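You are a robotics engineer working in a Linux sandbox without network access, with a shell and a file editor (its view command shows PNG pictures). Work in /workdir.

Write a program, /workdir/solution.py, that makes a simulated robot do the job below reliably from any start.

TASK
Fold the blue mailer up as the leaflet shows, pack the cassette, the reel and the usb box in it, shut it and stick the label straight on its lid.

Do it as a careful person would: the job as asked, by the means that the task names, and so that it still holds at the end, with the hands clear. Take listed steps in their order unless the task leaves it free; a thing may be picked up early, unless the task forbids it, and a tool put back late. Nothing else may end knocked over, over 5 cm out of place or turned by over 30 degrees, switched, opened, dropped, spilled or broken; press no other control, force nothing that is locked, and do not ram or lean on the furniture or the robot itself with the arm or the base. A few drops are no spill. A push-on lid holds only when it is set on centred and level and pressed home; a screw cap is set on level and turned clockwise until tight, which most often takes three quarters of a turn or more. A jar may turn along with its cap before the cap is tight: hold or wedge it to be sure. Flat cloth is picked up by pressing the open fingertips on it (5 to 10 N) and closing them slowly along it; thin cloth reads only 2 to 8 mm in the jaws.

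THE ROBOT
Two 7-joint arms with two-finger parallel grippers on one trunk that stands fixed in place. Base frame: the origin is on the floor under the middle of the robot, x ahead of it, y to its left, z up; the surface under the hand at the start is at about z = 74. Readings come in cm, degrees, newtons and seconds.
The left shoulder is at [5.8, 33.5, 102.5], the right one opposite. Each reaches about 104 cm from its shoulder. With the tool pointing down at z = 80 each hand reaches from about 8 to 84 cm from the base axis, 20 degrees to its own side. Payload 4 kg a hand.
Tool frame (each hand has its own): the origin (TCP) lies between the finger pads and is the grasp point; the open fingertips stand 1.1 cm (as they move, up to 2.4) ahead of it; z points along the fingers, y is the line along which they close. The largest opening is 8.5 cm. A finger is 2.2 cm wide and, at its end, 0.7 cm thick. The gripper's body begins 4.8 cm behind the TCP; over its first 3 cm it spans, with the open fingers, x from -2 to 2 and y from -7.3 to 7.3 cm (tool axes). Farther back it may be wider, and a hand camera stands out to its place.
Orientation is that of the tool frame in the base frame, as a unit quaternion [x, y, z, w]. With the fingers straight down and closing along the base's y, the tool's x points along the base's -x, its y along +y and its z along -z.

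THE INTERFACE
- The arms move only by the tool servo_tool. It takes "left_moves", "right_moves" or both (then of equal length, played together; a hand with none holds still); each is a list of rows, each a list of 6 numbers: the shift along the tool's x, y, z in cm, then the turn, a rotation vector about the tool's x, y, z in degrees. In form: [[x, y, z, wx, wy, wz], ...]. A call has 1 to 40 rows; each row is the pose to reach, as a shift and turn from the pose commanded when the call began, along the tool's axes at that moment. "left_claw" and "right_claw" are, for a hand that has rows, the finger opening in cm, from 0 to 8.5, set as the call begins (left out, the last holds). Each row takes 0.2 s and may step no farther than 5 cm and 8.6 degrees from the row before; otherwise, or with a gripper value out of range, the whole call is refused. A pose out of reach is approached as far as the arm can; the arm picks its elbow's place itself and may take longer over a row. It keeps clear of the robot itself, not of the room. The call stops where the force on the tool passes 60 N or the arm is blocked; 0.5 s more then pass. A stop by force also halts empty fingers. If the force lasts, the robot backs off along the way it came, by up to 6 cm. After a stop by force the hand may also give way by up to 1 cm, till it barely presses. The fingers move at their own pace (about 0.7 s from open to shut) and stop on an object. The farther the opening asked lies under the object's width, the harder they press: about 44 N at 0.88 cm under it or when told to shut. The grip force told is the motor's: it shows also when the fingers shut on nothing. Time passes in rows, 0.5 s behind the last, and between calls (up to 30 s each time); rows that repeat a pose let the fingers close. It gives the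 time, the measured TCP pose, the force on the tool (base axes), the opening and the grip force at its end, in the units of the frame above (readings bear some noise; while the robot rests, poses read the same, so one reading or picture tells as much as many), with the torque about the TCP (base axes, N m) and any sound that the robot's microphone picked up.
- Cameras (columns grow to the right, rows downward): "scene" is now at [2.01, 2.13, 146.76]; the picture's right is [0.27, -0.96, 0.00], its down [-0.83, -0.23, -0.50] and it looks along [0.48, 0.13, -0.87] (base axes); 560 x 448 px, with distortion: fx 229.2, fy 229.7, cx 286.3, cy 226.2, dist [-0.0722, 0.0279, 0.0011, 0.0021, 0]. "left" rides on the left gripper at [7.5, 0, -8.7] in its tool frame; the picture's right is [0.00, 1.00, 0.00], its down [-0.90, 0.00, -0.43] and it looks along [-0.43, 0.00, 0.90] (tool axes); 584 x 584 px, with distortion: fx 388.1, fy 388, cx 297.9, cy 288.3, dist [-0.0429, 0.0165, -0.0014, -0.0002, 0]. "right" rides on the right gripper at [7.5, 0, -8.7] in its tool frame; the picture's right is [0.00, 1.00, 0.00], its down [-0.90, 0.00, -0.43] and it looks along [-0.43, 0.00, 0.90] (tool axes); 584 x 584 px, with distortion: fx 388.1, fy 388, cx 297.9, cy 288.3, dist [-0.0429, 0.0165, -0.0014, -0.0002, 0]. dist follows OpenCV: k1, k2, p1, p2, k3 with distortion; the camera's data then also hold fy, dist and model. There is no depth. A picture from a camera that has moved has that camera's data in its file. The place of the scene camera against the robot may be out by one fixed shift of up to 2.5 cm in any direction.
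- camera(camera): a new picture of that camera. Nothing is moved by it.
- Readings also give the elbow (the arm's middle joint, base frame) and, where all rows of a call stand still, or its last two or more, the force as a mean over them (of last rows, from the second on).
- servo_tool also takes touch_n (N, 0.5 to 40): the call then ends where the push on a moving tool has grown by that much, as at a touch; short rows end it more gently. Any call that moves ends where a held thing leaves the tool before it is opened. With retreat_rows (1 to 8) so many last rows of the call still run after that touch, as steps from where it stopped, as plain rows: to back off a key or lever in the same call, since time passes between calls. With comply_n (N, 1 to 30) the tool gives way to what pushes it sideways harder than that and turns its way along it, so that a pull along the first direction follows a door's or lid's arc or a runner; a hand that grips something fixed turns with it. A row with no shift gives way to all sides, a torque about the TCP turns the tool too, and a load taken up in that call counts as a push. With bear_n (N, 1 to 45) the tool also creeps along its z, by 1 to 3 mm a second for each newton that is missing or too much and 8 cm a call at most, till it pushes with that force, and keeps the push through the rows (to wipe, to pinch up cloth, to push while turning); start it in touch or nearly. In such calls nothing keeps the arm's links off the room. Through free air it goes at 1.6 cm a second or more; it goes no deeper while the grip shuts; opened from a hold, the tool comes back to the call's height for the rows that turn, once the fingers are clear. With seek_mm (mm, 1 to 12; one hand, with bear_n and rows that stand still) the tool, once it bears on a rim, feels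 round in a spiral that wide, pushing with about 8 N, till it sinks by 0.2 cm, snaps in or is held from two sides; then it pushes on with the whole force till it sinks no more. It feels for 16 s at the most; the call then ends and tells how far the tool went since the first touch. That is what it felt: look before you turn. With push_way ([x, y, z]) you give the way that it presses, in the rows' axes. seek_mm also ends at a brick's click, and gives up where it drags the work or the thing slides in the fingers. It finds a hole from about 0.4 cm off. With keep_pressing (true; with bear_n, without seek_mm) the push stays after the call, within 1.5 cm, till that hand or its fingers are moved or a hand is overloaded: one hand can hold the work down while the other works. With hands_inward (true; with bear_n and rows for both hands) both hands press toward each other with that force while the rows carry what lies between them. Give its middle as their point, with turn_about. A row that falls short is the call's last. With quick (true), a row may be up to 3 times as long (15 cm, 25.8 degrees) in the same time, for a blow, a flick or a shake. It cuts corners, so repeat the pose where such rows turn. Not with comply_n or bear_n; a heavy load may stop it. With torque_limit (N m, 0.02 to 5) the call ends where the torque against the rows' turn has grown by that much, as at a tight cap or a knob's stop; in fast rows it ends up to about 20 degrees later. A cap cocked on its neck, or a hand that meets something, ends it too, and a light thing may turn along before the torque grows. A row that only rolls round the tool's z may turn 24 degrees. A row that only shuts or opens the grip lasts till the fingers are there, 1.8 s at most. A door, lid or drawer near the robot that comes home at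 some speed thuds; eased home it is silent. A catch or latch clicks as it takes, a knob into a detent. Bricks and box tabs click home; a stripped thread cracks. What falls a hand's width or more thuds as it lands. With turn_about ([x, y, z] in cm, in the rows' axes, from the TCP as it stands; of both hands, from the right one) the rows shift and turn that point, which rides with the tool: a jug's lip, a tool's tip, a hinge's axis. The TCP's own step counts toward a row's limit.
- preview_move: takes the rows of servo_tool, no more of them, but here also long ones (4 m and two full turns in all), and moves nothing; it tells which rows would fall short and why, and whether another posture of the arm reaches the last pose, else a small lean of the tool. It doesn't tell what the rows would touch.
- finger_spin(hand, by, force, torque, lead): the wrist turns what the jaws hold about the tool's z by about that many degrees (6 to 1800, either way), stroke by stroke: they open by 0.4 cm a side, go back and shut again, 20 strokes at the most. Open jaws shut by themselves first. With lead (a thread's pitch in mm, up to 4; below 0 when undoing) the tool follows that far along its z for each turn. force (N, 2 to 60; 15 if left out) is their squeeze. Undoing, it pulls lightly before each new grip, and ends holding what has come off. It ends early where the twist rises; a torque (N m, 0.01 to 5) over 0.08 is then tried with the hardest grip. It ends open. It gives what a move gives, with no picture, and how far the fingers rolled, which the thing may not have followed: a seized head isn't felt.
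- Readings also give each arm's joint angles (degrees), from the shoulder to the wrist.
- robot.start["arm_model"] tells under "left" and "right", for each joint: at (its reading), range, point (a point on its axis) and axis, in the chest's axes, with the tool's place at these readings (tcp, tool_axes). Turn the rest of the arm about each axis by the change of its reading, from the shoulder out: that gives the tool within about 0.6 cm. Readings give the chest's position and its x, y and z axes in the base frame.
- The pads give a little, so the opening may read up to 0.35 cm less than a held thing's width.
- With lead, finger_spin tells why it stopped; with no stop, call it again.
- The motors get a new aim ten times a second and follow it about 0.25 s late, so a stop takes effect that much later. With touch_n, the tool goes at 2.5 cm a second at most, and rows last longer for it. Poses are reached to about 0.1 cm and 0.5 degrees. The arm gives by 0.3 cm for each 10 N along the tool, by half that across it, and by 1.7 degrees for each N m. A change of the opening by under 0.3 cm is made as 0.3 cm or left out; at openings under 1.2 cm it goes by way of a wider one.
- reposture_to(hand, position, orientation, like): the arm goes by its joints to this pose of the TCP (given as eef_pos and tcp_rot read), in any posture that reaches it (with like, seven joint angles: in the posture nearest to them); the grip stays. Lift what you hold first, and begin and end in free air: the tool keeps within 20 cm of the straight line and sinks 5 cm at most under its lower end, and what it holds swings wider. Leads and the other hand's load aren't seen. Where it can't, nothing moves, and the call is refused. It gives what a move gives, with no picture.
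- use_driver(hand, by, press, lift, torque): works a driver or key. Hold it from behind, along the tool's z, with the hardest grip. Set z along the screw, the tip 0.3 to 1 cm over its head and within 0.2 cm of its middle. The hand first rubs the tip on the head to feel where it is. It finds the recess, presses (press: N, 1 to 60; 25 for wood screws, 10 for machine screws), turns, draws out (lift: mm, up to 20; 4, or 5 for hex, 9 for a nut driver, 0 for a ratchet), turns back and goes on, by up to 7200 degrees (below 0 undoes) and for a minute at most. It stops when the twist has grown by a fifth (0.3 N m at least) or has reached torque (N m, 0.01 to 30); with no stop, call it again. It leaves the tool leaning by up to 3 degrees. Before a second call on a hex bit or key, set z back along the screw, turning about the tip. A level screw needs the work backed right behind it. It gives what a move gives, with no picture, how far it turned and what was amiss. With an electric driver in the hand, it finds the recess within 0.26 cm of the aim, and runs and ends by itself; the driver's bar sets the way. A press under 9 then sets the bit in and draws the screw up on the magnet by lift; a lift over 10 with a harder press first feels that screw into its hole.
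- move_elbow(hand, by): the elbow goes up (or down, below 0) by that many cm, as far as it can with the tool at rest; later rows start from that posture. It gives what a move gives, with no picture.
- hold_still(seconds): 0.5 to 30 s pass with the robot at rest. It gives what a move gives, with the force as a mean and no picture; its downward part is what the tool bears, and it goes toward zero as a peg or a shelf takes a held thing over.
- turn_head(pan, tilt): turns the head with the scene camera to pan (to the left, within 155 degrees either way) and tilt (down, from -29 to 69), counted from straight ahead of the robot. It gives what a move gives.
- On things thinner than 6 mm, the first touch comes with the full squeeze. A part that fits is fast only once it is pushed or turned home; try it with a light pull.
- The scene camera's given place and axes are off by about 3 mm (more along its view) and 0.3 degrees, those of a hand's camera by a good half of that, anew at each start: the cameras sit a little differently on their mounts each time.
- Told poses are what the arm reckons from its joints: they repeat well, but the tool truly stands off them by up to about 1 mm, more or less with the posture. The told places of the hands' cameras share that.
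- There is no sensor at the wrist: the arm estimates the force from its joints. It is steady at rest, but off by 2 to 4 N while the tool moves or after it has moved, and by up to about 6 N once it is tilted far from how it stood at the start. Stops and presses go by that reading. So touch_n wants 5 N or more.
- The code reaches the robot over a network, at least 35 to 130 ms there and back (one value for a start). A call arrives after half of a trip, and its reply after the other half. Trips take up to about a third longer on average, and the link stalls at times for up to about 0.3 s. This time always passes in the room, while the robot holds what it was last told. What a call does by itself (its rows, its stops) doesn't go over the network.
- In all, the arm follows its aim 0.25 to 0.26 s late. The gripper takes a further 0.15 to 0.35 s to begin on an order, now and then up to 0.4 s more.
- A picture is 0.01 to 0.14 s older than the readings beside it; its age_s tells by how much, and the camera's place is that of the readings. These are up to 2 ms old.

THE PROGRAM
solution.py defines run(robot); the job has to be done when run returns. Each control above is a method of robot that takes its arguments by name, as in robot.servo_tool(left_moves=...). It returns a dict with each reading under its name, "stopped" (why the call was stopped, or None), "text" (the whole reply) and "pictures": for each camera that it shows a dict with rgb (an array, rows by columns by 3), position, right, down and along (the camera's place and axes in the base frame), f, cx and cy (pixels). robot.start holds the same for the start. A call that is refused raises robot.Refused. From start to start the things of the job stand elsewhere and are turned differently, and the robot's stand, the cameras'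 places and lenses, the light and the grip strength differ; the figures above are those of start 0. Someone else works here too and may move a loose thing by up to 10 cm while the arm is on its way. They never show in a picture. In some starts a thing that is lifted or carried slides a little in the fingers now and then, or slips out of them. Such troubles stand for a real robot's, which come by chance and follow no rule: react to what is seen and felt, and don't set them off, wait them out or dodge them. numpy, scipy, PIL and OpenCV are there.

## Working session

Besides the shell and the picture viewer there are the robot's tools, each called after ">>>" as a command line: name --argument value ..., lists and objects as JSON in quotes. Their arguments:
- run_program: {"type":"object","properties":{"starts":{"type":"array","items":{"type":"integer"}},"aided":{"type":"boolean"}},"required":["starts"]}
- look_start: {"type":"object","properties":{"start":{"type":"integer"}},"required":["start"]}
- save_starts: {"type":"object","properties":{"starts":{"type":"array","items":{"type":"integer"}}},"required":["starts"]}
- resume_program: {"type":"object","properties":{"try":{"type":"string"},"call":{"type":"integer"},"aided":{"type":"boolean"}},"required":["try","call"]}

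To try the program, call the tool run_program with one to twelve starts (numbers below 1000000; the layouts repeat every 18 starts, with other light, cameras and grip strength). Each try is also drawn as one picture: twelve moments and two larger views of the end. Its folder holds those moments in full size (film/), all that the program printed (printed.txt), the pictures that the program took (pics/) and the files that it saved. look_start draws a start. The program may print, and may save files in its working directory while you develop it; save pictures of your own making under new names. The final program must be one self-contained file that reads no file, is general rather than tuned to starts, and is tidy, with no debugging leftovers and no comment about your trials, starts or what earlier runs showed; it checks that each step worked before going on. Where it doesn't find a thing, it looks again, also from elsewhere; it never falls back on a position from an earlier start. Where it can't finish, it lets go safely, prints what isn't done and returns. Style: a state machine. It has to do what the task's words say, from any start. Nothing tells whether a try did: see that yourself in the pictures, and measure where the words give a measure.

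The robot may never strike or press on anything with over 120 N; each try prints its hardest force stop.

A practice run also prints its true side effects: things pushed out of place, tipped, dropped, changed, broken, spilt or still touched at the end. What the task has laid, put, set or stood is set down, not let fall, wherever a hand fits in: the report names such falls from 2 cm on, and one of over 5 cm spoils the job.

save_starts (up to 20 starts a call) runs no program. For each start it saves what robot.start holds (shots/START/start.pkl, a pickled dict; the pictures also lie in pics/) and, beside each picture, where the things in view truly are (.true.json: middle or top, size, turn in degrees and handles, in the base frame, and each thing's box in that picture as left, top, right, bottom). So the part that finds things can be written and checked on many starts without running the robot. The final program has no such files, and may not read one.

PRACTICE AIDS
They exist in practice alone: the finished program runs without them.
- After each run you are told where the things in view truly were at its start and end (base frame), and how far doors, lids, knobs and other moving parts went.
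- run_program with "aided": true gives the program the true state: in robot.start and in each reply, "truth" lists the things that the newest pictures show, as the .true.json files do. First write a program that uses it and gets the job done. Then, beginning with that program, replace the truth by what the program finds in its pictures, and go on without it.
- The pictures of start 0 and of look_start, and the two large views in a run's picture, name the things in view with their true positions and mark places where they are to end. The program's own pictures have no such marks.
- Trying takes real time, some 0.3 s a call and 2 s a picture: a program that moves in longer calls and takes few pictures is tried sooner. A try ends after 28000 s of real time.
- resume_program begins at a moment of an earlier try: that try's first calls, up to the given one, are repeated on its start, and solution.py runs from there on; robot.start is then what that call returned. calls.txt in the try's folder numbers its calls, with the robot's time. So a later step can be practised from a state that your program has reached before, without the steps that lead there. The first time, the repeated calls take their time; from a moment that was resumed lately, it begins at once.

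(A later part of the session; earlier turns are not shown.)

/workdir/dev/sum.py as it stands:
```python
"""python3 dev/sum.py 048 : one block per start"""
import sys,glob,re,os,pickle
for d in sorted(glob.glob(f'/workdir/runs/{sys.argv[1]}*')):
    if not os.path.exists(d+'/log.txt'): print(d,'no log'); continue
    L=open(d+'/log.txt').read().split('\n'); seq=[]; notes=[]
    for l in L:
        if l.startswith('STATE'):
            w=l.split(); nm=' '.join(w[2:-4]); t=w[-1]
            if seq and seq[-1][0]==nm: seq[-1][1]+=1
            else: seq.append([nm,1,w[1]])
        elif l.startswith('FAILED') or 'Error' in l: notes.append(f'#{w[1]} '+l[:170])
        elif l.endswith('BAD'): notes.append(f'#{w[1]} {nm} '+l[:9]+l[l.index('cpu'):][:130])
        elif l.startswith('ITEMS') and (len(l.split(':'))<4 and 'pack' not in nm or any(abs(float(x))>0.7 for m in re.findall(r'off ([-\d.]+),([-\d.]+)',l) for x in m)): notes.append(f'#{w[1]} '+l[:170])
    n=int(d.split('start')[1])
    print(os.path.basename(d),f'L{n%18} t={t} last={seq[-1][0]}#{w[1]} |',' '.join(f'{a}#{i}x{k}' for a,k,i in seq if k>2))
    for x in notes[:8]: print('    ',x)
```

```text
truly, parts that move: blue mailer right front ear turns from 90 (shut) to 0 (open) degrees: -0 at the start, -77 to 153.9 on the way, 89.5 at the end; blue mailer left wall top turns from 90 (shut) to 0 (open) degrees: 0 at the start, 0 to 98.2 on the way, 89.6 at the end; blue mailer left outer wall turns from 90 (shut) to 0 (open) degrees: -0 at the start, -0 to 90.4 on the way, 89.6 at the end; blue mailer left inner wall turns from 90 (shut) to 0 (open) degrees: 0 at the start, 0 to 108.7 on the way, 89.8 at the end; blue mailer front wall turns from 90 (shut) to 0 (open) degrees: 0 at the start, 0 to 160.7 on the way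, 89.4 at the end; blue mailer left back ear turns from 90 (shut) to 0 (open) degrees: 0 at the start, -77.2 to 150.2 on the way, 89.5 at the end; blue mailer right outer wall turns from 90 (shut) to 0 (open) degrees: -0 at the start, -0 to 90.4 on the way, 89.6 at the end; blue mailer left front ear turns from 90 (shut) to 0 (open) degrees: -0 at the start, -77 to 153.7 on the way, 89.5 at the end

start 76: the program ran to its end; ended at 962 s after 459 calls; force stops 0; side effects: none; picture: runs/067_start76/film.png
truly, at the start (base frame, cm): blue mailer middle [47.2, 1.5, 74.2], turned 148.0 degrees; cassette middle [32.6, -36.0, 74.8], turned 127.0 degrees; blue mailer inside top [47.0, 1.1, 74.3], turned 148.0 degrees; reel middle [57.0, -28.0, 74.8], turned -131.0 degrees; usb box middle [68.3, -29.3, 74.8], turned 171.0 degrees; label middle [39.3, 27.7, 81.5], turned -85.0 degrees; label feeder middle [43.1, 28.0, 77.7], turned -85.0 degrees; blue mailer front wall middle [51.9, 9.0, 74.2], turned to -0.0 degrees (shut 90.0, open 0.0); blue mailer right front ear middle [42.0, 15.0, 74.2], turned to -0.0 degrees (shut 90.0, open 0.0); leaflet middle [61.4, 37.8, 87.3], turned -92.0 degrees; blue mailer left front ear middle [61.6, 2.9, 74.2], turned to -0.0 degrees (shut 90.0, open 0.0); blue mailer right outer wall middle [36.5, 8.1, 74.2], turned to 0.0 degrees (shut 90.0, open 0.0); blue mailer right wall top middle [33.4, 10.0, 74.2], turned to -0.0 degrees (shut 90.0, open 0.0); blue mailer right inner wall middle [30.4, 11.9, 74.2], turned to -0.0 degrees (shut 90.0, open 0.0); blue mailer left outer wall middle [57.9, -5.1, 74.2], turned to 0.0 degrees (shut 90.0, open 0.0); blue mailer back wall middle [42.5, -6.1, 74.2], turned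 to -0.0 degrees (shut 90.0, open 0.0)
truly, at the end (base frame, cm): blue mailer middle [43.7, -18.0, 74.1], turned -89.0 degrees; usb box middle [61.0, -29.9, 74.8], turned 91.0 degrees; label middle [43.8, -20.1, 80.6], turned -89.0 degrees; blue mailer right wall top middle [43.8, -27.0, 80.6], turned to 90.9 degrees (shut 90.0, open 0.0); leaflet middle [61.4, 37.8, 87.3], turned -92.0 degrees; label feeder middle [43.1, 28.0, 77.7], turned -85.0 degrees; blue mailer right lid wing middle [43.9, -25.7, 78.1], turned to 101.8 degrees (shut 90.0, open 0.0); blue mailer right outer wall middle [43.8, -27.3, 77.4], turned to 89.6 degrees (shut 90.0, open 0.0); blue mailer right inner wall middle [43.8, -26.6, 77.4], turned to 88.5 degrees (shut 90.0, open 0.0); blue mailer right front ear middle [40.6, -27.0, 77.3], turned to 89.5 degrees (shut 90.0, open 0.0); blue mailer lid middle [43.7, -18.0, 80.4], turned to 91.5 degrees (shut 90.0, open 0.0); blue mailer back wall middle [49.3, -17.9, 77.4], turned to 91.0 degrees (shut 90.0, open 0.0); blue mailer front wall middle [38.0, -18.1, 77.4], turned to 89.4 degrees (shut 90.0, open 0.0); blue mailer tuck flap middle [38.3, -18.1, 77.3], turned to 88.1 degrees (shut 90.0, open 0.0); blue mailer left wall top middle [43.6, -9.0, 80.6], turned to 91.0 degrees (shut 90.0, open 0.0); blue mailer left lid wing middle [43.7, -10.3, 78.1], turned to 101.8 degrees (shut 90.0, open 0.0)
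truly, parts that move: blue mailer front wall turns from 90 (shut) to 0 (open) degrees: -0 at the start, -0 to 160.7 on the way, 89.4 at the end; blue mailer right front ear turns from 90 (shut) to 0 (open) degrees: -0 at the start, -76.8 to 153.2 on the way, 89.5 at the end; blue mailer left front ear turns from 90 (shut) to 0 (open) degrees: -0 at the start, -76.8 to 151.4 on the way, 89.5 at the end; blue mailer right outer wall turns from 90 (shut) to 0 (open) degrees: 0 at the start, 0 to 90.4 on the way, 89.6 at the end; blue mailer right wall top turns from 90 (shut) to 0 (open) degrees: -0 at the start, -0 to 98.8 on the way, 90.9 at the end; blue mailer right inner wall turns from 90 (shut) to 0 (open) degrees: -0 at the start, -0 to 109.1 on the way, 88.5 at the end; blue mailer left outer wall turns from 90 (shut) to 0 (open) degrees: 0 at the start, 0 to 90.4 on the way, 89.6 at the end; blue mailer back wall turns from 90 (shut) to 0 (open) degrees: -0 at the start, -0 to 161 on the way, 91 at the end
Trying to clear the items away and turn the blank square to the robot: the right hand was stopped: stopped in row 9 (right hand): the held thing left the tool; the commanded pose is now the measured one

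start 77: the program ran to its end; ended at 917 s after 432 calls; force stops 0; side effects: none; picture: runs/067_start77/film.png
truly, at the start (base frame, cm): blue mailer middle [54.8, -6.3, 74.2], turned -65.0 degrees; cassette middle [42.6, -36.1, 74.8], turned 32.0 degrees; blue mailer inside top [55.1, -6.1, 74.3], turned -65.0 degrees; reel middle [75.8, -31.2, 74.8], turned 153.0 degrees; usb box middle [67.6, -42.3, 74.8], turned 164.0 degrees; label middle [44.6, 27.4, 81.5], turned -71.0 degrees; blue mailer left back ear middle [57.8, 7.9, 74.2], turned to -0.0 degrees (shut 90.0, open 0.0); blue mailer left outer wall middle [49.4, 5.1, 74.2], turned to -0.0 degrees (shut 90.0, open 0.0); blue mailer left wall top middle [47.9, 8.4, 74.2], turned to 0.0 degrees (shut 90.0, open 0.0); blue mailer left inner wall middle [46.4, 11.6, 74.2], turned to 0.0 degrees (shut 90.0, open 0.0); blue mailer right front ear middle [51.7, -20.4, 74.2], turned to -0.0 degrees (shut 90.0, open 0.0); blue mailer right inner wall middle [63.2, -24.1, 74.2], turned to 0.0 degrees (shut 90.0, open 0.0); blue mailer right wall top middle [61.7, -20.9, 74.2], turned to 0.0 degrees (shut 90.0, open 0.0); blue mailer left lid wing middle [66.3, 10.8, 74.2], turned to -0.0 degrees (shut 90.0, open 0.0); blue mailer back wall middle [62.9, -2.5, 74.2], turned to -0.1 degrees (shut 90.0, open 0.0); blue mailer left front ear middle [42.0, 0.4, 74.2], turned to -0.0 degrees (shut 90.0, open 0.0)
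truly, at the end (base frame, cm): blue mailer middle [45.5, -19.2, 74.1], turned -90.0 degrees; label middle [45.4, -21.4, 80.6], turned -90.0 degrees; blue mailer right wall top middle [45.5, -28.2, 80.7], turned to 88.8 degrees (shut 90.0, open 0.0); label feeder middle [48.1, 28.6, 77.7], turned -71.0 degrees; blue mailer right lid wing middle [45.7, -26.9, 78.1], turned to 101.8 degrees (shut 90.0, open 0.0); blue mailer right outer wall middle [45.5, -28.5, 77.4], turned to 89.6 degrees (shut 90.0, open 0.0); blue mailer right inner wall middle [45.5, -27.8, 77.5], turned to 90.5 degrees (shut 90.0, open 0.0); blue mailer right front ear middle [42.4, -28.2, 77.3], turned to 89.5 degrees (shut 90.0, open 0.0); blue mailer lid middle [45.5, -19.2, 80.4], turned to 91.5 degrees (shut 90.0, open 0.0); blue mailer back wall middle [51.1, -19.1, 77.4], turned to 90.9 degrees (shut 90.0, open 0.0); blue mailer front wall middle [39.8, -19.2, 77.4], turned to 89.4 degrees (shut 90.0, open 0.0); blue mailer tuck flap middle [40.1, -19.2, 77.3], turned to 88.1 degrees (shut 90.0, open 0.0); leaflet middle [70.0, 37.6, 87.3], turned -82.0 degrees; blue mailer left wall top middle [45.4, -10.2, 80.6], turned to 91.8 degrees (shut 90.0, open 0.0); blue mailer left lid wing middle [45.6, -11.5, 78.1], turned to 101.8 degrees (shut 90.0, open 0.0); blue mailer left inner wall middle [45.4, -10.5, 77.4], turned to 87.6 degrees (shut 90.0, open 0.0)
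truly, parts that move: blue mailer left back ear turns from 90 (shut) to 0 (open) degrees: -0 at the start, -76.4 to 150.9 on the way, 89.5 at the end; blue mailer left outer wall turns from 90 (shut) to 0 (open) degrees: -0 at the start, -0 to 90.4 on the way, 89.6 at the end; blue mailer left wall top turns from 90 (shut) to 0 (open) degrees: 0 at the start, 0 to 98.1 on the way, 91.8 at the end; blue mailer left inner wall turns from 90 (shut) to 0 (open) degrees: 0 at the start, 0 to 109.8 on the way, 87.6 at the end; blue mailer right front ear turns from 90 (shut) to 0 (open) degrees: -0 at the start, -76.8 to 152.4 on the way, 89.5 at the end; blue mailer right inner wall turns from 90 (shut) to 0 (open) degrees: 0 at the start, 0 to 99.5 on the way, 90.5 at the end; blue mailer right wall top turns from 90 (shut) to 0 (open) degrees: 0 at the start, 0 to 95.7 on the way, 88.8 at the end; blue mailer left lid wing turns from 90 (shut) to 0 (open) degrees: -0 at the start, -0 to 172 on the way, 101.8 at the end

start 78: the program ran to its end; ended at 1021 s after 483 calls; force stops 0; side effects: none; picture: runs/067_start78/film.png
truly, at the start (base frame, cm): blue mailer middle [45.4, 0.3, 74.1], turned -85.0 degrees; cassette middle [76.5, -14.7, 74.8], turned -70.0 degrees; blue mailer inside top [45.8, 0.3, 74.3], turned -85.0 degrees; reel middle [45.3, -29.3, 74.8], turned -78.0 degrees; usb box middle [64.8, -19.9, 74.8], turned 152.0 degrees; label middle [50.0, 43.0, 81.5], turned -73.0 degrees; blue mailer left inner wall middle [43.5, 19.9, 74.1], turned to 0.0 degrees (shut 90.0, open 0.0); blue mailer left wall top middle [43.8, 16.4, 74.1], turned to 0.0 degrees (shut 90.0, open 0.0); blue mailer left back ear middle [53.0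, 12.6, 74.1], turned to 0.0 degrees (shut 90.0, open 0.0); blue mailer left outer wall middle [44.2, 12.9, 74.1], turned to -0.0 degrees (shut 90.0, open 0.0); blue mailer left lid wing middle [61.9, 12.6, 74.1], turned to 0.0 degrees (shut 90.0, open 0.0); label feeder middle [53.6, 44.1, 77.7], turned -73.0 degrees; blue mailer left front ear middle [35.5, 10.9, 74.1], turned to -0.0 degrees (shut 90.0, open 0.0); blue mailer right inner wall middle [47.2, -19.3, 74.1], turned to 0.0 degrees (shut 90.0, open 0.0); blue mailer right wall top middle [46.9, -15.8, 74.1], turned to 0.0 degrees (shut 90.0, open 0.0); blue mailer back wall middle [54.2, 1.2, 74.1], turned to -0.0 degrees (shut 90.0, open 0.0)
truly, at the end (base frame, cm): label middle [37.6, -3.4, 80.6], turned -96.0 degrees; label feeder middle [53.6, 44.1, 77.7], turned -73.0 degrees; blue mailer right wall top middle [36.6, -10.3, 80.7], turned to 90.3 degrees (shut 90.0, open 0.0); blue mailer left wall top middle [39.0, 7.6, 80.6], turned to 90.5 degrees (shut 90.0, open 0.0); blue mailer right outer wall middle [36.6, -10.6, 77.4], turned to 89.6 degrees (shut 90.0, open 0.0); blue mailer right inner wall middle [36.6, -9.9, 77.4], turned to 89.1 degrees (shut 90.0, open 0.0); blue mailer right lid wing middle [36.9, -9.0, 78.1], turned to 101.5 degrees (shut 90.0, open 0.0); blue mailer left outer wall middle [39.0, 7.9, 77.4], turned to 89.6 degrees (shut 90.0, open 0.0); blue mailer right front ear middle [33.5, -9.9, 77.3], turned to 89.5 degrees (shut 90.0, open 0.0); blue mailer left inner wall middle [38.9, 7.2, 77.4], turned to 88.9 degrees (shut 90.0, open 0.0); blue mailer left front ear middle [35.8, 8.0, 77.3], turned to 89.5 degrees (shut 90.0, open 0.0); blue mailer left lid wing middle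 [38.9, 6.2, 78.1], turned to 101.9 degrees (shut 90.0, open 0.0); leaflet middle [73.0, 55.0, 87.3], turned -90.0 degrees; blue mailer lid middle [37.8, -1.4, 80.4], turned to 91.5 degrees (shut 90.0, open 0.0); blue mailer back wall middle [43.3, -2.1, 77.4], turned to 90.9 degrees (shut 90.0, open 0.0)
truly, parts that move: blue mailer left inner wall turns from 90 (shut) to 0 (open) degrees: 0 at the start, 0 to 108.9 on the way, 88.9 at the end; blue mailer left wall top turns from 90 (shut) to 0 (open) degrees: 0 at the start, 0 to 98.7 on the way, 90.5 at the end; blue mailer left back ear turns from 90 (shut) to 0 (open) degrees: 0 at the start, -76.6 to 152.6 on the way, 89.5 at the end; blue mailer left outer wall turns from 90 (shut) to 0 (open) degrees: -0 at the start, -0 to 90.4 on the way, 89.6 at the end; blue mailer left lid wing turns from 90 (shut) to 0 (open) degrees: 0 at the start, 0 to 172 on the way, 101.9 at the end; blue mailer left front ear turns from 90 (shut) to 0 (open) degrees: -0 at the start, -77.5 to 158.3 on the way, 89.5 at the end; blue mailer right inner wall turns from 90 (shut) to 0 (open) degrees: 0 at the start, 0 to 99.3 on the way, 89.1 at the end; blue mailer right wall top turns from 90 (shut) to 0 (open) degrees: 0 at the start, 0 to 97.8 on the way, 90.3 at the end
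Trying to take the label off the feeder: it found no way there; nothing moved

start 81: the program ran to its end; ended at 914 s after 432 calls; force stops 0; side effects: none; picture: runs/067_start81/film.png
truly, at the start (base frame, cm): blue mailer middle [54.5, 2.5, 74.1], turned -79.0 degrees; cassette middle [50.2, -31.6, 74.8], turned -97.0 degrees; blue mailer inside top [54.9, 2.6, 74.3], turned -79.0 degrees; reel middle [59.3, -26.7, 74.8], turned -89.0 degrees; usb box middle [71.5, -25.0, 74.8], turned 121.0 degrees; label middle [44.3, 35.6, 81.5], turned -83.0 degrees; blue mailer left inner wall middle [50.7, 21.8, 74.1], turned to 0.0 degrees (shut 90.0, open 0.0); blue mailer left wall top middle [51.3, 18.4, 74.1], turned to 0.0 degrees (shut 90.0, open 0.0); blue mailer left outer wall middle [52.1, 14.9, 74.1], turned to -0.0 degrees (shut 90.0, open 0.0); label feeder middle [48.0, 36.1, 77.7], turned -83.0 degrees; blue mailer left front ear middle [43.7, 12.1, 74.1], turned to -0.0 degrees (shut 90.0, open 0.0); blue mailer left back ear middle [60.9, 15.5, 74.1], turned to 0.0 degrees (shut 90.0, open 0.0); blue mailer right inner wall middle [58.4, -16.8, 74.1], turned to 0.0 degrees (shut 90.0, open 0.0); blue mailer left lid wing middle [69.8, 16.4, 74.1], turned to 0.0 degrees (shut 90.0, open 0.0); blue mailer right front ear middle [48.2, -10.5, 74.1], turned to -0.0 degrees (shut 90.0, open 0.0); blue mailer front wall middle [45.8, 0.8, 74.1], turned to 0.0 degrees (shut 90.0, open 0.0)
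truly, at the end (base frame, cm): label middle [45.6, -10.9, 80.6], turned -92.0 degrees; label feeder middle [48.0, 36.1, 77.7], turned -83.0 degrees; blue mailer right wall top middle [45.2, -17.8, 80.7], turned to 87.9 degrees (shut 90.0, open 0.0); blue mailer right outer wall middle [45.2, -18.1, 77.4], turned to 89.6 degrees (shut 90.0, open 0.0); blue mailer right inner wall middle [45.2, -17.4, 77.5], turned to 91.5 degrees (shut 90.0, open 0.0); blue mailer right lid wing middle [45.4, -16.5, 78.1], turned to 101.9 degrees (shut 90.0, open 0.0); blue mailer right front ear middle [42.0, -17.6, 77.3], turned to 89.5 degrees (shut 90.0, open 0.0); blue mailer lid middle [45.7, -8.8, 80.4], turned to 91.5 degrees (shut 90.0, open 0.0); leaflet middle [71.4, 48.1, 87.3], turned -84.0 degrees; blue mailer back wall middle [51.2, -9.0, 77.4], turned to 90.9 degrees (shut 90.0, open 0.0); blue mailer front wall middle [39.9, -8.5, 77.4], turned to 89.4 degrees (shut 90.0, open 0.0); blue mailer tuck flap middle [40.2, -8.5, 77.3], turned to 88.1 degrees (shut 90.0, open 0.0); blue mailer left wall top middle [46.0, 0.2, 80.7], turned to 88.6 degrees (shut 90.0, open 0.0); blue mailer left lid wing middle [46.1, -1.1, 78.1], turned to 101.7 degrees (shut 90.0, open 0.0); blue mailer left outer wall middle [46.0, 0.6, 77.4], turned to 89.6 degrees (shut 90.0, open 0.0); blue mailer left front ear middle [42.9, 0.4, 77.3], turned to 89.5 degrees (shut 90.0, open 0.0)
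truly, parts that move: blue mailer left inner wall turns from 90 (shut) to 0 (open) degrees: 0 at the start, 0 to 109.2 on the way, 90.8 at the end; blue mailer left wall top turns from 90 (shut) to 0 (open) degrees: 0 at the start, 0 to 98.5 on the way, 88.6 at the end; blue mailer left outer wall turns from 90 (shut) to 0 (open) degrees: -0 at the start, -0 to 90.4 on the way, 89.6 at the end; blue mailer left front ear turns from 90 (shut) to 0 (open) degrees: -0 at the start, -75.8 to 153.5 on the way, 89.5 at the end; blue mailer left back ear turns from 90 (shut) to 0 (open) degrees: 0 at the start, -75.4 to 150.9 on the way, 89.5 at the end; blue mailer right inner wall turns from 90 (shut) to 0 (open) degrees: 0 at the start, 0 to 103.3 on the way, 91.5 at the end; blue mailer left lid wing turns from 90 (shut) to 0 (open) degrees: 0 at the start, 0 to 172 on the way, 101.7 at the end; blue mailer right front ear turns from 90 (shut) to 0 (open) degrees: -0 at the start, -75.8 to 151.8 on the way, 89.5 at the end

start 83: the program ran to its end; ended at 958 s after 446 calls; force stops 0; side effects: none; picture: runs/067_start83/film.png
truly, at the start (base frame, cm): blue mailer middle [60.9, -9.6, 74.2], turned 35.0 degrees; cassette middle [71.9, -36.7, 74.8], turned -22.0 degrees; blue mailer inside top [60.7, -9.3, 74.3], turned 35.0 degrees; reel middle [48.7, -39.0, 74.8], turned 164.0 degrees; usb box middle [62.4, -33.9, 74.8], turned 66.0 degrees; label middle [47.1, 27.3, 81.5], turned -93.0 degrees; blue mailer left front ear middle [56.5, -23.4, 74.2], turned to -0.0 degrees (shut 90.0, open 0.0); blue mailer left inner wall middle [44.8, -21.0, 74.2], turned to -0.0 degrees (shut 90.0, open 0.0); blue mailer left wall top middle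 [47.7, -18.9, 74.2], turned to -0.0 degrees (shut 90.0, open 0.0); blue mailer left outer wall middle [50.6, -16.9, 74.2], turned to 0.0 degrees (shut 90.0, open 0.0); blue mailer front wall middle [66.0, -16.9, 74.2], turned to -0.0 degrees (shut 90.0, open 0.0); blue mailer tuck flap middle [46.0, 11.7, 74.1], turned to 0.0 degrees (shut 90.0, open 0.0); blue mailer lid middle [50.8, 4.8, 74.2], turned to -0.0 degrees (shut 90.0, open 0.0); label feeder middle [50.8, 27.1, 77.7], turned -93.0 degrees; blue mailer left back ear middle [46.5, -9.1, 74.2], turned to -0.0 degrees (shut 90.0, open 0.0); blue mailer left lid wing middle [42.1, -1.3, 74.2], turned to -0.0 degrees (shut 90.0, open 0.0)
truly, at the end (base frame, cm): blue mailer middle [46.2, -17.3, 74.1], turned -88.0 degrees; label middle [46.4, -19.5, 80.6], turned -88.0 degrees; blue mailer right wall top middle [46.5, -26.3, 80.7], turned to 89.1 degrees (shut 90.0, open 0.0); blue mailer right lid wing middle [46.6, -25.0, 78.1], turned to 101.7 degrees (shut 90.0, open 0.0); blue mailer right outer wall middle [46.5, -26.6, 77.4], turned to 89.6 degrees (shut 90.0, open 0.0); label feeder middle [50.8, 27.1, 77.7], turned -93.0 degrees; blue mailer right inner wall middle [46.5, -25.9, 77.5], turned to 90.2 degrees (shut 90.0, open 0.0); blue mailer right front ear middle [43.3, -26.4, 77.3], turned to 89.5 degrees (shut 90.0, open 0.0); blue mailer lid middle [46.3, -17.3, 80.4], turned to 91.5 degrees (shut 90.0, open 0.0); leaflet middle [70.2, 38.5, 87.3], turned -90.0 degrees; blue mailer front wall middle [40.5, -17.4, 77.4], turned to 89.4 degrees (shut 90.0, open 0.0); blue mailer tuck flap middle [40.8, -17.4, 77.3], turned to 88.1 degrees (shut 90.0, open 0.0); blue mailer back wall middle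 [51.8, -17.1, 77.4], turned to 90.9 degrees (shut 90.0, open 0.0); blue mailer left wall top middle [45.9, -8.3, 80.6], turned to 90.5 degrees (shut 90.0, open 0.0); blue mailer left lid wing middle [46.1, -9.6, 78.1], turned to 101.7 degrees (shut 90.0, open 0.0); blue mailer left inner wall middle [46.0, -8.6, 77.4], turned to 88.9 degrees (shut 90.0, open 0.0)
truly, parts that move: blue mailer left front ear turns from 90 (shut) to 0 (open) degrees: -0 at the start, -76.6 to 156.5 on the way, 89.5 at the end; blue mailer left inner wall turns from 90 (shut) to 0 (open) degrees: -0 at the start, -0 to 108.5 on the way, 88.9 at the end; blue mailer left wall top turns from 90 (shut) to 0 (open) degrees: -0 at the start, -0 to 98.8 on the way, 90.5 at the end; blue mailer left outer wall turns from 90 (shut) to 0 (open) degrees: 0 at the start, 0 to 90.4 on the way, 89.6 at the end; blue mailer front wall turns from 90 (shut) to 0 (open) degrees: -0 at the start, -0 to 160.6 on the way, 89.4 at the end; blue mailer tuck flap turns from 90 (shut) to 0 (open) degrees: 0 at the start, 0 to 115 on the way, 88.1 at the end; blue mailer lid turns from 90 (shut) to 0 (open) degrees: -0 at the start, -44.7 to 91.5 on the way, 91.5 at the end; blue mailer left back ear turns from 90 (shut) to 0 (open) degrees: -0 at the start, -75.5 to 151 on the way, 89.5 at the end

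start 84: the program ran to its end; ended at 1142 s after 495 calls; force stops 0; side effects: none; picture: runs/067_start84/film.png
truly, at the start (base frame, cm): blue mailer middle [44.7, -0.1, 74.2], turned -119.0 degrees; cassette middle [29.3, -14.4, 75.0], turned 82.0 degrees; blue mailer inside top [45.1, -0.3, 74.3], turned -119.0 degrees; reel middle [68.5, -27.4, 74.8], turned -57.0 degrees; usb box middle [43.5, -27.7, 74.8], turned 2.0 degrees; label middle [35.5, 45.7, 81.5], turned -66.0 degrees; blue mailer left inner wall middle [54.3, 17.1, 74.1], turned to 0.0 degrees (shut 90.0, open 0.0); blue mailer left wall top middle [52.6, 14.0, 74.1], turned to 0.0 degrees (shut 90.0, open 0.0); blue mailer left outer wall middle [50.9, 10.9, 74.2], turned to -0.0 degrees (shut 90.0, open 0.0); blue mailer left front ear middle [42.7, 14.2, 74.1], turned to -0.0 degrees (shut 90.0, open 0.0); blue mailer left back ear middle [58.0, 5.6, 74.2], turned to 0.0 degrees (shut 90.0, open 0.0); blue mailer right lid wing middle [54.9, -18.0, 74.1], turned to 0.0 degrees (shut 90.0, open 0.0); blue mailer right back ear middle [46.7, -14.4, 74.2], turned to -0.0 degrees (shut 90.0, open 0.0); blue mailer front wall middle [37.0, 4.2, 74.1], turned to 0.0 degrees (shut 90.0, open 0.0); blue mailer right inner wall middle [35.1, -17.3, 74.1], turned to 0.0 degrees (shut 90.0, open 0.0); blue mailer right wall top middle [36.8, -14.3, 74.1], turned to -0.0 degrees (shut 90.0, open 0.0)
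truly, at the end (base frame, cm): label middle [43.1, -4.5, 80.6], turned -89.0 degrees; label feeder middle [38.9, 47.3, 77.7], turned -66.0 degrees; blue mailer right wall top middle [42.9, -11.3, 80.7], turned to 89.1 degrees (shut 90.0, open 0.0); leaflet middle [59.4, 57.1, 87.3], turned -89.0 degrees; blue mailer right outer wall middle [42.9, -11.7, 77.4], turned to 89.6 degrees (shut 90.0, open 0.0); blue mailer right inner wall middle [42.9, -11.0, 77.5], turned to 90.3 degrees (shut 90.0, open 0.0); blue mailer right lid wing middle [43.0, -10.0, 78.1], turned to 101.8 degrees (shut 90.0, open 0.0); blue mailer right front ear middle [39.7, -11.4, 77.3], turned to 89.5 degrees (shut 90.0, open 0.0); blue mailer left wall top middle [42.8, 6.7, 80.6], turned to 90.7 degrees (shut 90.0, open 0.0); blue mailer left outer wall middle [42.8, 7.0, 77.4], turned to 89.6 degrees (shut 90.0, open 0.0); blue mailer left inner wall middle [42.8, 6.3, 77.4], turned to 88.7 degrees (shut 90.0, open 0.0); blue mailer left front ear middle [39.6, 6.7, 77.3], turned to 89.5 degrees (shut 90.0, open 0.0); blue mailer left lid wing middle [42.9, 5.4, 78.1], turned to 101.8 degrees (shut 90.0, open 0.0); blue mailer lid middle [42.9, -2.3, 80.4], turned to 91.5 degrees (shut 90.0, open 0.0); blue mailer back wall middle [48.4, -2.3, 77.4], turned to 90.9 degrees (shut 90.0, open 0.0); blue mailer tuck flap middle [37.5, -2.4, 77.3], turned to 88.1 degrees (shut 90.0, open 0.0)
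truly, parts that move: blue mailer left inner wall turns from 90 (shut) to 0 (open) degrees: 0 at the start, 0 to 109.3 on the way, 88.7 at the end; blue mailer left wall top turns from 90 (shut) to 0 (open) degrees: 0 at the start, 0 to 97.8 on the way, 90.7 at the end; blue mailer left outer wall turns from 90 (shut) to 0 (open) degrees: -0 at the start, -0 to 90.4 on the way, 89.6 at the end; blue mailer left front ear turns from 90 (shut) to 0 (open) degrees: -0 at the start, -76.4 to 153.9 on the way, 89.5 at the end; blue mailer left back ear turns from 90 (shut) to 0 (open) degrees: 0 at the start, -77.4 to 153.7 on the way, 89.5 at the end; blue mailer right lid wing turns from 90 (shut) to 0 (open) degrees: 0 at the start, -1 to 172 on the way, 101.8 at the end; blue mailer right back ear turns from 90 (shut) to 0 (open) degrees: -0 at the start, -77.4 to 151.9 on the way, 89.5 at the end; blue mailer front wall turns from 90 (shut) to 0 (open) degrees: 0 at the start, 0 to 160.6 on the way, 89.4 at the end
Trying to check the lid and the label, and stand clear: it found no way there; nothing moved

start 86: the program ran to its end; ended at 946 s after 439 calls; force stops 0; side effects: none; picture: runs/067_start86/film.png
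truly, at the start (base frame, cm): blue mailer middle [52.3, 4.8, 74.1], turned -123.0 degrees; cassette middle [59.8, -31.7, 74.8], turned 130.0 degrees; blue mailer inside top [52.6, 4.6, 74.3], turned -123.0 degrees; reel middle [52.3, -18.3, 74.8], turned 63.0 degrees; usb box middle [70.5, -22.6, 74.8], turned -99.0 degrees; label middle [50.3, 38.8, 81.5], turned -72.0 degrees; blue mailer left front ear middle [51.1, 19.3, 74.1], turned to -0.0 degrees (shut 90.0, open 0.0); blue mailer left outer wall middle [59.1, 15.5, 74.1], turned to -0.0 degrees (shut 90.0, open 0.0); blue mailer front wall middle [44.8, 9.6, 74.1], turned to 0.0 degrees (shut 90.0, open 0.0); blue mailer left wall top middle [61.0, 18.5, 74.1], turned to 0.0 degrees (shut 90.0, open 0.0); blue mailer left inner wall middle [62.9, 21.4, 74.1], turned to 0.0 degrees (shut 90.0, open 0.0); blue mailer left back ear middle [65.9, 9.8, 74.1], turned to 0.0 degrees (shut 90.0, open 0.0); blue mailer right back ear middle [53.5, -9.6, 74.1], turned to 0.0 degrees (shut 90.0, open 0.0); blue mailer right inner wall middle [41.6, -11.8, 74.1], turned to 0.0 degrees (shut 90.0, open 0.0); blue mailer right lid wing middle [61.4, -13.6, 74.1], turned to 0.0 degrees (shut 90.0, open 0.0); blue mailer back wall middle [59.8, 0.0, 74.1], turned to -0.0 degrees (shut 90.0, open 0.0)
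truly, at the end (base frame, cm): label middle [46.1, -9.0, 80.6], turned -90.0 degrees; label feeder middle [53.8, 40.0, 77.7], turned -72.0 degrees; blue mailer right wall top middle [46.0, -15.9, 80.7], turned to 87.3 degrees (shut 90.0, open 0.0); blue mailer right outer wall middle [46.0, -16.2, 77.4], turned to 89.6 degrees (shut 90.0, open 0.0); blue mailer right inner wall middle [46.1, -15.5, 77.5], turned to 92.1 degrees (shut 90.0, open 0.0); blue mailer right front ear middle [42.9, -15.9, 77.3], turned to 89.5 degrees (shut 90.0, open 0.0); blue mailer right lid wing middle [46.2, -14.6, 78.1], turned to 102.0 degrees (shut 90.0, open 0.0); blue mailer lid middle [46.1, -6.9, 80.4], turned to 91.5 degrees (shut 90.0, open 0.0); leaflet middle [73.1, 50.0, 87.3], turned -90.0 degrees; blue mailer back wall middle [51.7, -6.9, 77.4], turned to 90.9 degrees (shut 90.0, open 0.0); blue mailer front wall middle [40.4, -6.9, 77.4], turned to 89.4 degrees (shut 90.0, open 0.0); blue mailer tuck flap middle [40.7, -6.9, 77.3], turned to 88.1 degrees (shut 90.0, open 0.0); blue mailer left wall top middle [46.1, 2.1, 80.6], turned to 91.2 degrees (shut 90.0, open 0.0); blue mailer left outer wall middle [46.1, 2.5, 77.4], turned to 89.6 degrees (shut 90.0, open 0.0); blue mailer left front ear middle [42.9, 2.1, 77.3], turned to 89.5 degrees (shut 90.0, open 0.0); blue mailer left inner wall middle [46.1, 1.8, 77.4], turned to 88.2 degrees (shut 90.0, open 0.0)
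truly, parts that move: blue mailer left front ear turns from 90 (shut) to 0 (open) degrees: -0 at the start, -76.9 to 153.3 on the way, 89.5 at the end; blue mailer left outer wall turns from 90 (shut) to 0 (open) degrees: -0 at the start, -0 to 90.4 on the way, 89.6 at the end; blue mailer front wall turns from 90 (shut) to 0 (open) degrees: 0 at the start, 0 to 160.7 on the way, 89.4 at the end; blue mailer left wall top turns from 90 (shut) to 0 (open) degrees: 0 at the start, 0 to 98.6 on the way, 91.2 at the end; blue mailer left inner wall turns from 90 (shut) to 0 (open) degrees: 0 at the start, 0 to 100 on the way, 88.2 at the end; blue mailer left back ear turns from 90 (shut) to 0 (open) degrees: 0 at the start, -75.9 to 150.1 on the way, 89.5 at the end; blue mailer right back ear turns from 90 (shut) to 0 (open) degrees: 0 at the start, -75.9 to 150.5 on the way, 89.5 at the end; blue mailer right inner wall turns from 90 (shut) to 0 (open) degrees: 0 at the start, 0 to 109.1 on the way, 92.1 at the end
Trying to pack the cassette, the reel and the usb box: the right hand was stopped: stopped in row 8 (right hand): the held thing left the tool; the commanded pose is now the measured one

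start 87: the program ran to its end; ended at 950 s after 448 calls; force stops 0; side effects: none; picture: runs/067_start87/film.png
truly, at the start (base frame, cm): blue mailer middle [39.0, -4.8, 74.1], turned -103.0 degrees; cassette middle [52.5, -30.5, 74.8], turned -63.0 degrees; blue mailer inside top [39.4, -4.9, 74.3], turned -103.0 degrees; reel middle [57.5, -41.0, 74.8], turned 33.0 degrees; usb box middle [68.9, -38.3, 74.8], turned -83.0 degrees; label middle [45.3, 32.8, 81.5], turned -98.0 degrees; blue mailer left outer wall middle [41.8, 7.5, 74.1], turned to -0.0 degrees (shut 90.0, open 0.0); blue mailer left wall top middle [42.6, 11.0, 74.1], turned to 0.0 degrees (shut 90.0, open 0.0); blue mailer left back ear middle [50.1, 4.5, 74.1], turned to 0.0 degrees (shut 90.0, open 0.0); blue mailer left inner wall middle [43.4, 14.4, 74.1], turned to 0.0 degrees (shut 90.0, open 0.0); blue mailer right inner wall middle [34.6, -24.0, 74.1], turned to 0.0 degrees (shut 90.0, open 0.0); blue mailer right back ear middle [45.0, -17.9, 74.1], turned to 0.0 degrees (shut 90.0, open 0.0); blue mailer right wall top middle [35.4, -20.5, 74.1], turned to 0.0 degrees (shut 90.0, open 0.0); blue mailer left front ear middle [33.0, 8.4, 74.1], turned to -0.0 degrees (shut 90.0, open 0.0); blue mailer right lid wing middle [53.8, -19.0, 74.1], turned to 0.0 degrees (shut 90.0, open 0.0); blue mailer back wall middle [47.7, -6.8, 74.1], turned to -0.0 degrees (shut 90.0, open 0.0)
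truly, at the end (base frame, cm): blue mailer middle [45.8, -19.0, 74.1], turned -88.0 degrees; label middle [46.1, -21.3, 80.6], turned -88.0 degrees; blue mailer right wall top middle [46.0, -28.1, 80.7], turned to 89.8 degrees (shut 90.0, open 0.0); label feeder middle [49.1, 32.2, 77.7], turned -98.0 degrees; blue mailer right lid wing middle [46.1, -26.7, 78.1], turned to 101.8 degrees (shut 90.0, open 0.0); blue mailer right outer wall middle [46.0, -28.4, 77.4], turned to 89.6 degrees (shut 90.0, open 0.0); blue mailer right inner wall middle [46.0, -27.7, 77.5], turned to 89.6 degrees (shut 90.0, open 0.0); blue mailer right front ear middle [42.9, -28.1, 77.3], turned to 89.5 degrees (shut 90.0, open 0.0); blue mailer lid middle [45.8, -19.0, 80.4], turned to 91.5 degrees (shut 90.0, open 0.0); leaflet middle [67.4, 36.6, 87.3], turned -89.0 degrees; blue mailer front wall middle [40.1, -19.2, 77.4], turned to 89.4 degrees (shut 90.0, open 0.0); blue mailer back wall middle [51.4, -18.9, 77.4], turned to 90.9 degrees (shut 90.0, open 0.0); blue mailer tuck flap middle [40.4, -19.2, 77.3], turned to 88.1 degrees (shut 90.0, open 0.0); blue mailer left wall top middle [45.5, -10.0, 80.7], turned to 87.4 degrees (shut 90.0, open 0.0); blue mailer left lid wing middle [45.7, -11.3, 78.1], turned to 102.0 degrees (shut 90.0, open 0.0); blue mailer left inner wall middle [45.6, -10.4, 77.5], turned to 92.0 degrees (shut 90.0, open 0.0)
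truly, parts that move: blue mailer left outer wall turns from 90 (shut) to 0 (open) degrees: -0 at the start, -0 to 90.4 on the way, 89.6 at the end; blue mailer left wall top turns from 90 (shut) to 0 (open) degrees: 0 at the start, 0 to 98.1 on the way, 87.4 at the end; blue mailer left back ear turns from 90 (shut) to 0 (open) degrees: 0 at the start, -76.4 to 150.8 on the way, 89.5 at the end; blue mailer left inner wall turns from 90 (shut) to 0 (open) degrees: 0 at the start, 0 to 109.4 on the way, 92 at the end; blue mailer right inner wall turns from 90 (shut) to 0 (open) degrees: 0 at the start, 0 to 109.8 on the way, 89.6 at the end; blue mailer right back ear turns from 90 (shut) to 0 (open) degrees: 0 at the start, -76.4 to 154.5 on the way, 89.5 at the end; blue mailer right wall top turns from 90 (shut) to 0 (open) degrees: 0 at the start, 0 to 98 on the way, 89.8 at the end; blue mailer left front ear turns from 90 (shut) to 0 (open) degrees: -0 at the start, -76.9 to 155.5 on the way, 89.5 at the end
Trying to clear the items away and turn the blank square to the robot: the cassette slipped out of the fingers

start 89: the program ran to its end; ended at 744 s after 373 calls; force stops 0; side effects: none; picture: runs/067_start89/film.png
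truly, at the start (base frame, cm): blue mailer middle [50.9, -5.9, 74.1], turned -119.0 degrees; cassette middle [78.3, -16.9, 75.1], turned 6.0 degrees; blue mailer inside top [51.2, -6.1, 74.3], turned -119.0 degrees; reel middle [52.9, -30.1, 74.8], turned 21.0 degrees; usb box middle [73.3, -26.0, 75.1], turned 134.0 degrees; label middle [40.5, 36.3, 81.5], turned -97.0 degrees; blue mailer right back ear middle [53.0, -20.2, 74.1], turned to -0.0 degrees (shut 90.0, open 0.0); blue mailer right lid wing middle [61.3, -23.6, 74.2], turned to 0.0 degrees (shut 90.0, open 0.0); blue mailer right inner wall middle [41.4, -23.1, 74.1], turned to 0.0 degrees (shut 90.0, open 0.0); blue mailer right wall top middle [43.1, -20.1, 74.1], turned to 0.0 degrees (shut 90.0, open 0.0); blue mailer right outer wall middle [44.8, -16.9, 74.1], turned to -0.0 degrees (shut 90.0, open 0.0); blue mailer back wall middle [58.7, -10.1, 74.1], turned to -0.0 degrees (shut 90.0, open 0.0); blue mailer lid middle [66.4, -14.3, 74.2], turned to 0.0 degrees (shut 90.0, open 0.0); blue mailer left front ear middle [48.7, 8.4, 74.1], turned to -0.0 degrees (shut 90.0, open 0.0); blue mailer right front ear middle [37.7, -11.7, 74.1], turned to -0.0 degrees (shut 90.0, open 0.0); blue mailer tuck flap middle [73.7, -18.4, 74.1], turned to -0.0 degrees (shut 90.0, open 0.0)
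truly, at the end (base frame, cm): blue mailer middle [47.1, -14.6, 74.1], turned -90.0 degrees; cassette middle [63.9, -24.9, 74.8], turned 180.0 degrees; blue mailer inside top [47.5, -14.6, 74.3], turned -90.0 degrees; reel middle [63.9, -32.5, 74.8], turned -39.0 degrees; usb box middle [47.7, -10.2, 75.1], turned 179.0 degrees; label middle [40.5, 36.3, 81.5], turned -97.0 degrees; blue mailer right lid wing middle [53.7, -25.2, 86.1], turned to 0.8 degrees (shut 90.0, open 0.0); blue mailer left lid wing middle [53.8, -4.0, 86.0], turned to 0.1 degrees (shut 90.0, open 0.0); blue mailer tuck flap middle [55.4, -14.6, 94.2], turned to 0.3 degrees (shut 90.0, open 0.0); blue mailer left wall top middle [47.1, -5.6, 80.7], turned to 90.3 degrees (shut 90.0, open 0.0); blue mailer right wall top middle [47.0, -23.6, 80.7], turned to 89.0 degrees (shut 90.0, open 0.0); blue mailer lid middle [53.8, -14.6, 86.0], turned to -12.1 degrees (shut 90.0, open 0.0); blue mailer left outer wall middle [47.1, -5.2, 77.4], turned to 89.6 degrees (shut 90.0, open 0.0); blue mailer right outer wall middle [47.0, -24.0, 77.4], turned to 89.6 degrees (shut 90.0, open 0.0); blue mailer left inner wall middle [47.1, -6.0, 77.4], turned to 89.0 degrees (shut 90.0, open 0.0); blue mailer right inner wall middle [47.0, -23.2, 77.5], turned to 90.4 degrees (shut 90.0, open 0.0)
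truly, parts that move: blue mailer right back ear turns from 90 (shut) to 0 (open) degrees: -0 at the start, -76.1 to 151.2 on the way, 89.5 at the end; blue mailer right lid wing turns from 90 (shut) to 0 (open) degrees: 0 at the start, 0 to 1.2 on the way, 0.8 at the end; blue mailer right inner wall turns from 90 (shut) to 0 (open) degrees: 0 at the start, 0 to 108.9 on the way, 90.4 at the end; blue mailer right wall top turns from 90 (shut) to 0 (open) degrees: 0 at the start, 0 to 91.2 on the way, 89 at the end; blue mailer right outer wall turns from 90 (shut) to 0 (open) degrees: -0 at the start, -0 to 89.9 on the way, 89.6 at the end; blue mailer back wall turns from 90 (shut) to 0 (open) degrees: -0 at the start, -0 to 160.4 on the way, 90.5 at the end; blue mailer lid turns from 90 (shut) to 0 (open) degrees: 0 at the start, -45.6 to 0.2 on the way, -12.1 at the end; blue mailer left front ear turns from 90 (shut) to 0 (open) degrees: -0 at the start, -76.5 to 153.2 on the way, 89.5 at the end
Trying to pack the cassette, the reel and the usb box: the cassette lies out of the fingers' reach
Trying to pack the cassette, the reel and the usb box: the cassette lies out of the fingers' reach
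Trying to pack the cassette, the reel and the usb box: the cassette lies out of the fingers' reach
Trying to pack the cassette, the reel and the usb box: the cassette lies out of the fingers' reach
Trying to pack the cassette, the reel and the usb box: the cassette lies out of the fingers' reach
the cassette lies out of the fingers' reach
```

```bash
cd /workdir; cp -r src src_067; python3 dev/sum.py 067 | cut -c1-210
```

```text
067_start72 L0 t=937 last=finish#56 | arrange#1x6 pack#41x4
     #38 ITEMS cassette:72.5,-27.5,0(off -0.1,0.1,0) reel:35.1,-24.5,0(off -0.1,-0.0,0) UB:66.3,-22.0,177(off -2.8,2.0,-87)
     #39 FAILED the usb box is no longer where it was
067_start73 L1 t=1150 last=finish#66 | arrange#1x7 open_up#8x3 pry_side right#25x4 raise_side right#29x4 pack#44x3 pack#48x3 pack#52x3
     #46 FAILED the right hand was stopped: stopped in row 5 (right hand): the held thing left the tool; the commanded pose is now the measured one
     #50 FAILED the right hand was stopped: stopped in row 10 (right hand): the held thing left the tool; the commanded pose is now the measured one
067_start75 L3 t=887 last=finish#54 | arrange#1x6 pack#38x5
067_start76 L4 t=946 last=finish#56 | arrange#4x6 pack#41x4
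     #2 FAILED the right hand was stopped: stopped in row 9 (right hand): the held thing left the tool; the commanded pose is now the measured one
067_start77 L5 t=902 last=finish#53 | arrange#1x5 pack#37x5
067_start78 L6 t=998 last=finish#57 | arrange#1x6 pack#37x5 shut#48x4
     #50 shut LOOK 405 cpu2.9  || off 0.03,0.23,-0.1 tuck-12 LW-5 RW-6 BAD
     #52 FAILED it found no way there; nothing moved
     #53 recover LOOK 424 cpu0.7  || off 0.05,0.23,-0.1 tuck-12 LW-5 RW-6 BAD
     #55 lay_label LOOK 450 cpu0.6  || off -0.00,0.20,0.1 tuck-12 LW-5 RW-6 BAD
     #56 rub_label LOOK 474 cpu2.3  || off 0.08,0.23,0.3 tuck-12 LW-5 RW-7 BAD
067_start81 L9 t=898 last=finish#54 | arrange#1x5 square right#20x3 pack#38x5
     #49 shut LOOK 372 cpu3.8  || off 0.08,0.01,-0.1 tuck-21 BAD
     #52 lay_label LOOK 399 cpu0.6  || off 0.05,-0.01,0.1 tuck-21 BAD
     #53 rub_label LOOK 423 cpu2.1  || off 0.05,-0.01,0.1 tuck-21 BAD
067_start83 L11 t=943 last=finish#55 | arrange#1x7 pack#39x5
067_start84 L12 t=1132 last=finish#60 | arrange#1x6 back_wall#9x6 pack#42x5
     #58 FAILED it found no way there; nothing moved
067_start86 L14 t=932 last=finish#56 | arrange#1x5 pack#37x4 pack#42x3
     #40 FAILED the right hand was stopped: stopped in row 8 (right hand): the held thing left the tool; the commanded pose is now the measured one
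067_start87 L15 t=935 last=finish#56 | arrange#4x5 pack#40x5
     #2 FAILED the cassette slipped out of the fingers
067_start89 L17 t=744 last=pack#51 | arrange#1x7 pack#39x3
     #39 ITEMS UB:73.5,-34.2,2(off 0.1,-0.2,-2) reel:63.9,-32.5,2(off 0.0,0.0,-0) cassette:78.4,-35.4,0(off -14.5,10.5,0)
     #41 FAILED the cassette lies out of the fingers' reach
     #43 FAILED the cassette lies out of the fingers' reach
     #45 FAILED the cassette lies out of the fingers' reach
     #47 FAILED the cassette lies out of the fingers' reach
     #49 FAILED the cassette lies out of the fingers' reach
     #51 FAILED the cassette lies out of the fingers' reach
```

```bash
cd /workdir/runs; for s in 72 76; do echo == $s; grep -E '^(ITEMS|FAILED)|^STATE.* (pack|recover|arrange)| UB@' 067_start$s/log.txt | sed -E 's/[lr]\[[^]]*\]F\[[^]]*\]w[0-9.]+g[0-9]+//g' | cut -c1-150 | head -24; done
```

```text
== 72
STATE 1 arrange call 15 t 27
ITEMS reel:40.8,-22.4,6(off -0.1,-0.1,0) cassette:72.3,-25.6,92(off -0.0,0.0,-1) UB:55.4,-14.8,44(off -0.1,0.0,0)
STATE 2 arrange call 26 t 42
STATE 3 arrange call 38 t 62
  45 76s park:1226<arrange:1200  |  UB@63.5,-20.0,75.8,90.0t0  
  46 77s set_down:1065<park:1227  |  UB@63.5,-20.0,74.8,90.0t0  
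STATE 4 arrange call 52 t 88
STATE 5 arrange call 57 t 104
STATE 6 arrange call 72 t 130
STATE 38 pack call 249 t 575
ITEMS cassette:72.5,-27.5,0(off -0.1,0.1,0) reel:35.1,-24.5,0(off -0.1,-0.0,0) UB:66.3,-22.0,177(off -2.8,2.0,-87)
STATE 39 pack call 263 t 595
FAILED the usb box is no longer where it was
STATE 40 recover call 264 t 602
STATE 41 pack call 279 t 624
ITEMS cassette:72.5,-27.4,0(off -0.1,-0.0,-0) reel:35.1,-24.5,0(off -0.1,0.0,0)
STATE 42 pack call 301 t 650
STATE 43 pack call 311 t 675
STATE 44 pack call 324 t 699
== 76
STATE 1 arrange call 16 t 39
ITEMS cassette:32.7,-35.8,128(off -0.1,-0.2,-1) reel:57.1,-27.9,2(off -0.1,-0.1,0) UB:68.3,-29.2,170(off -0.0,-0.1,1)
STATE 2 arrange call 27 t 53
FAILED the right hand was stopped: stopped in row 9 (right hand): the held thing left the tool; the commanded pose is now the measured one
STATE 3 recover call 33 t 64
STATE 4 arrange call 46 t 78
ITEMS cassette:32.7,-35.8,128(off -0.1,-0.2,-1) reel:58.7,-31.0,2(off -0.1,-0.1,0) UB:68.4,-29.2,169(off -0.1,-0.1,2)
STATE 5 arrange call 60 t 92
STATE 6 arrange call 64 t 108
STATE 7 arrange call 71 t 129
STATE 8 arrange call 86 t 150
  93 163s park:1226<arrange:1200  |  UB@61.0,-29.9,75.7,91.0t0  
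  94 164s set_down:1065<park:1227  |  UB@61.0,-29.9,74.8,91.0t0  
STATE 9 arrange call 99 t 171
STATE 41 pack call 273 t 609
ITEMS cassette:32.6,-35.9,128(off -0.0,-0.1,-1) reel:62.1,-39.0,6(off -0.1,-0.0,-0)
STATE 42 pack call 302 t 649
STATE 43 pack call 314 t 682
STATE 44 pack call 327 t 707
```

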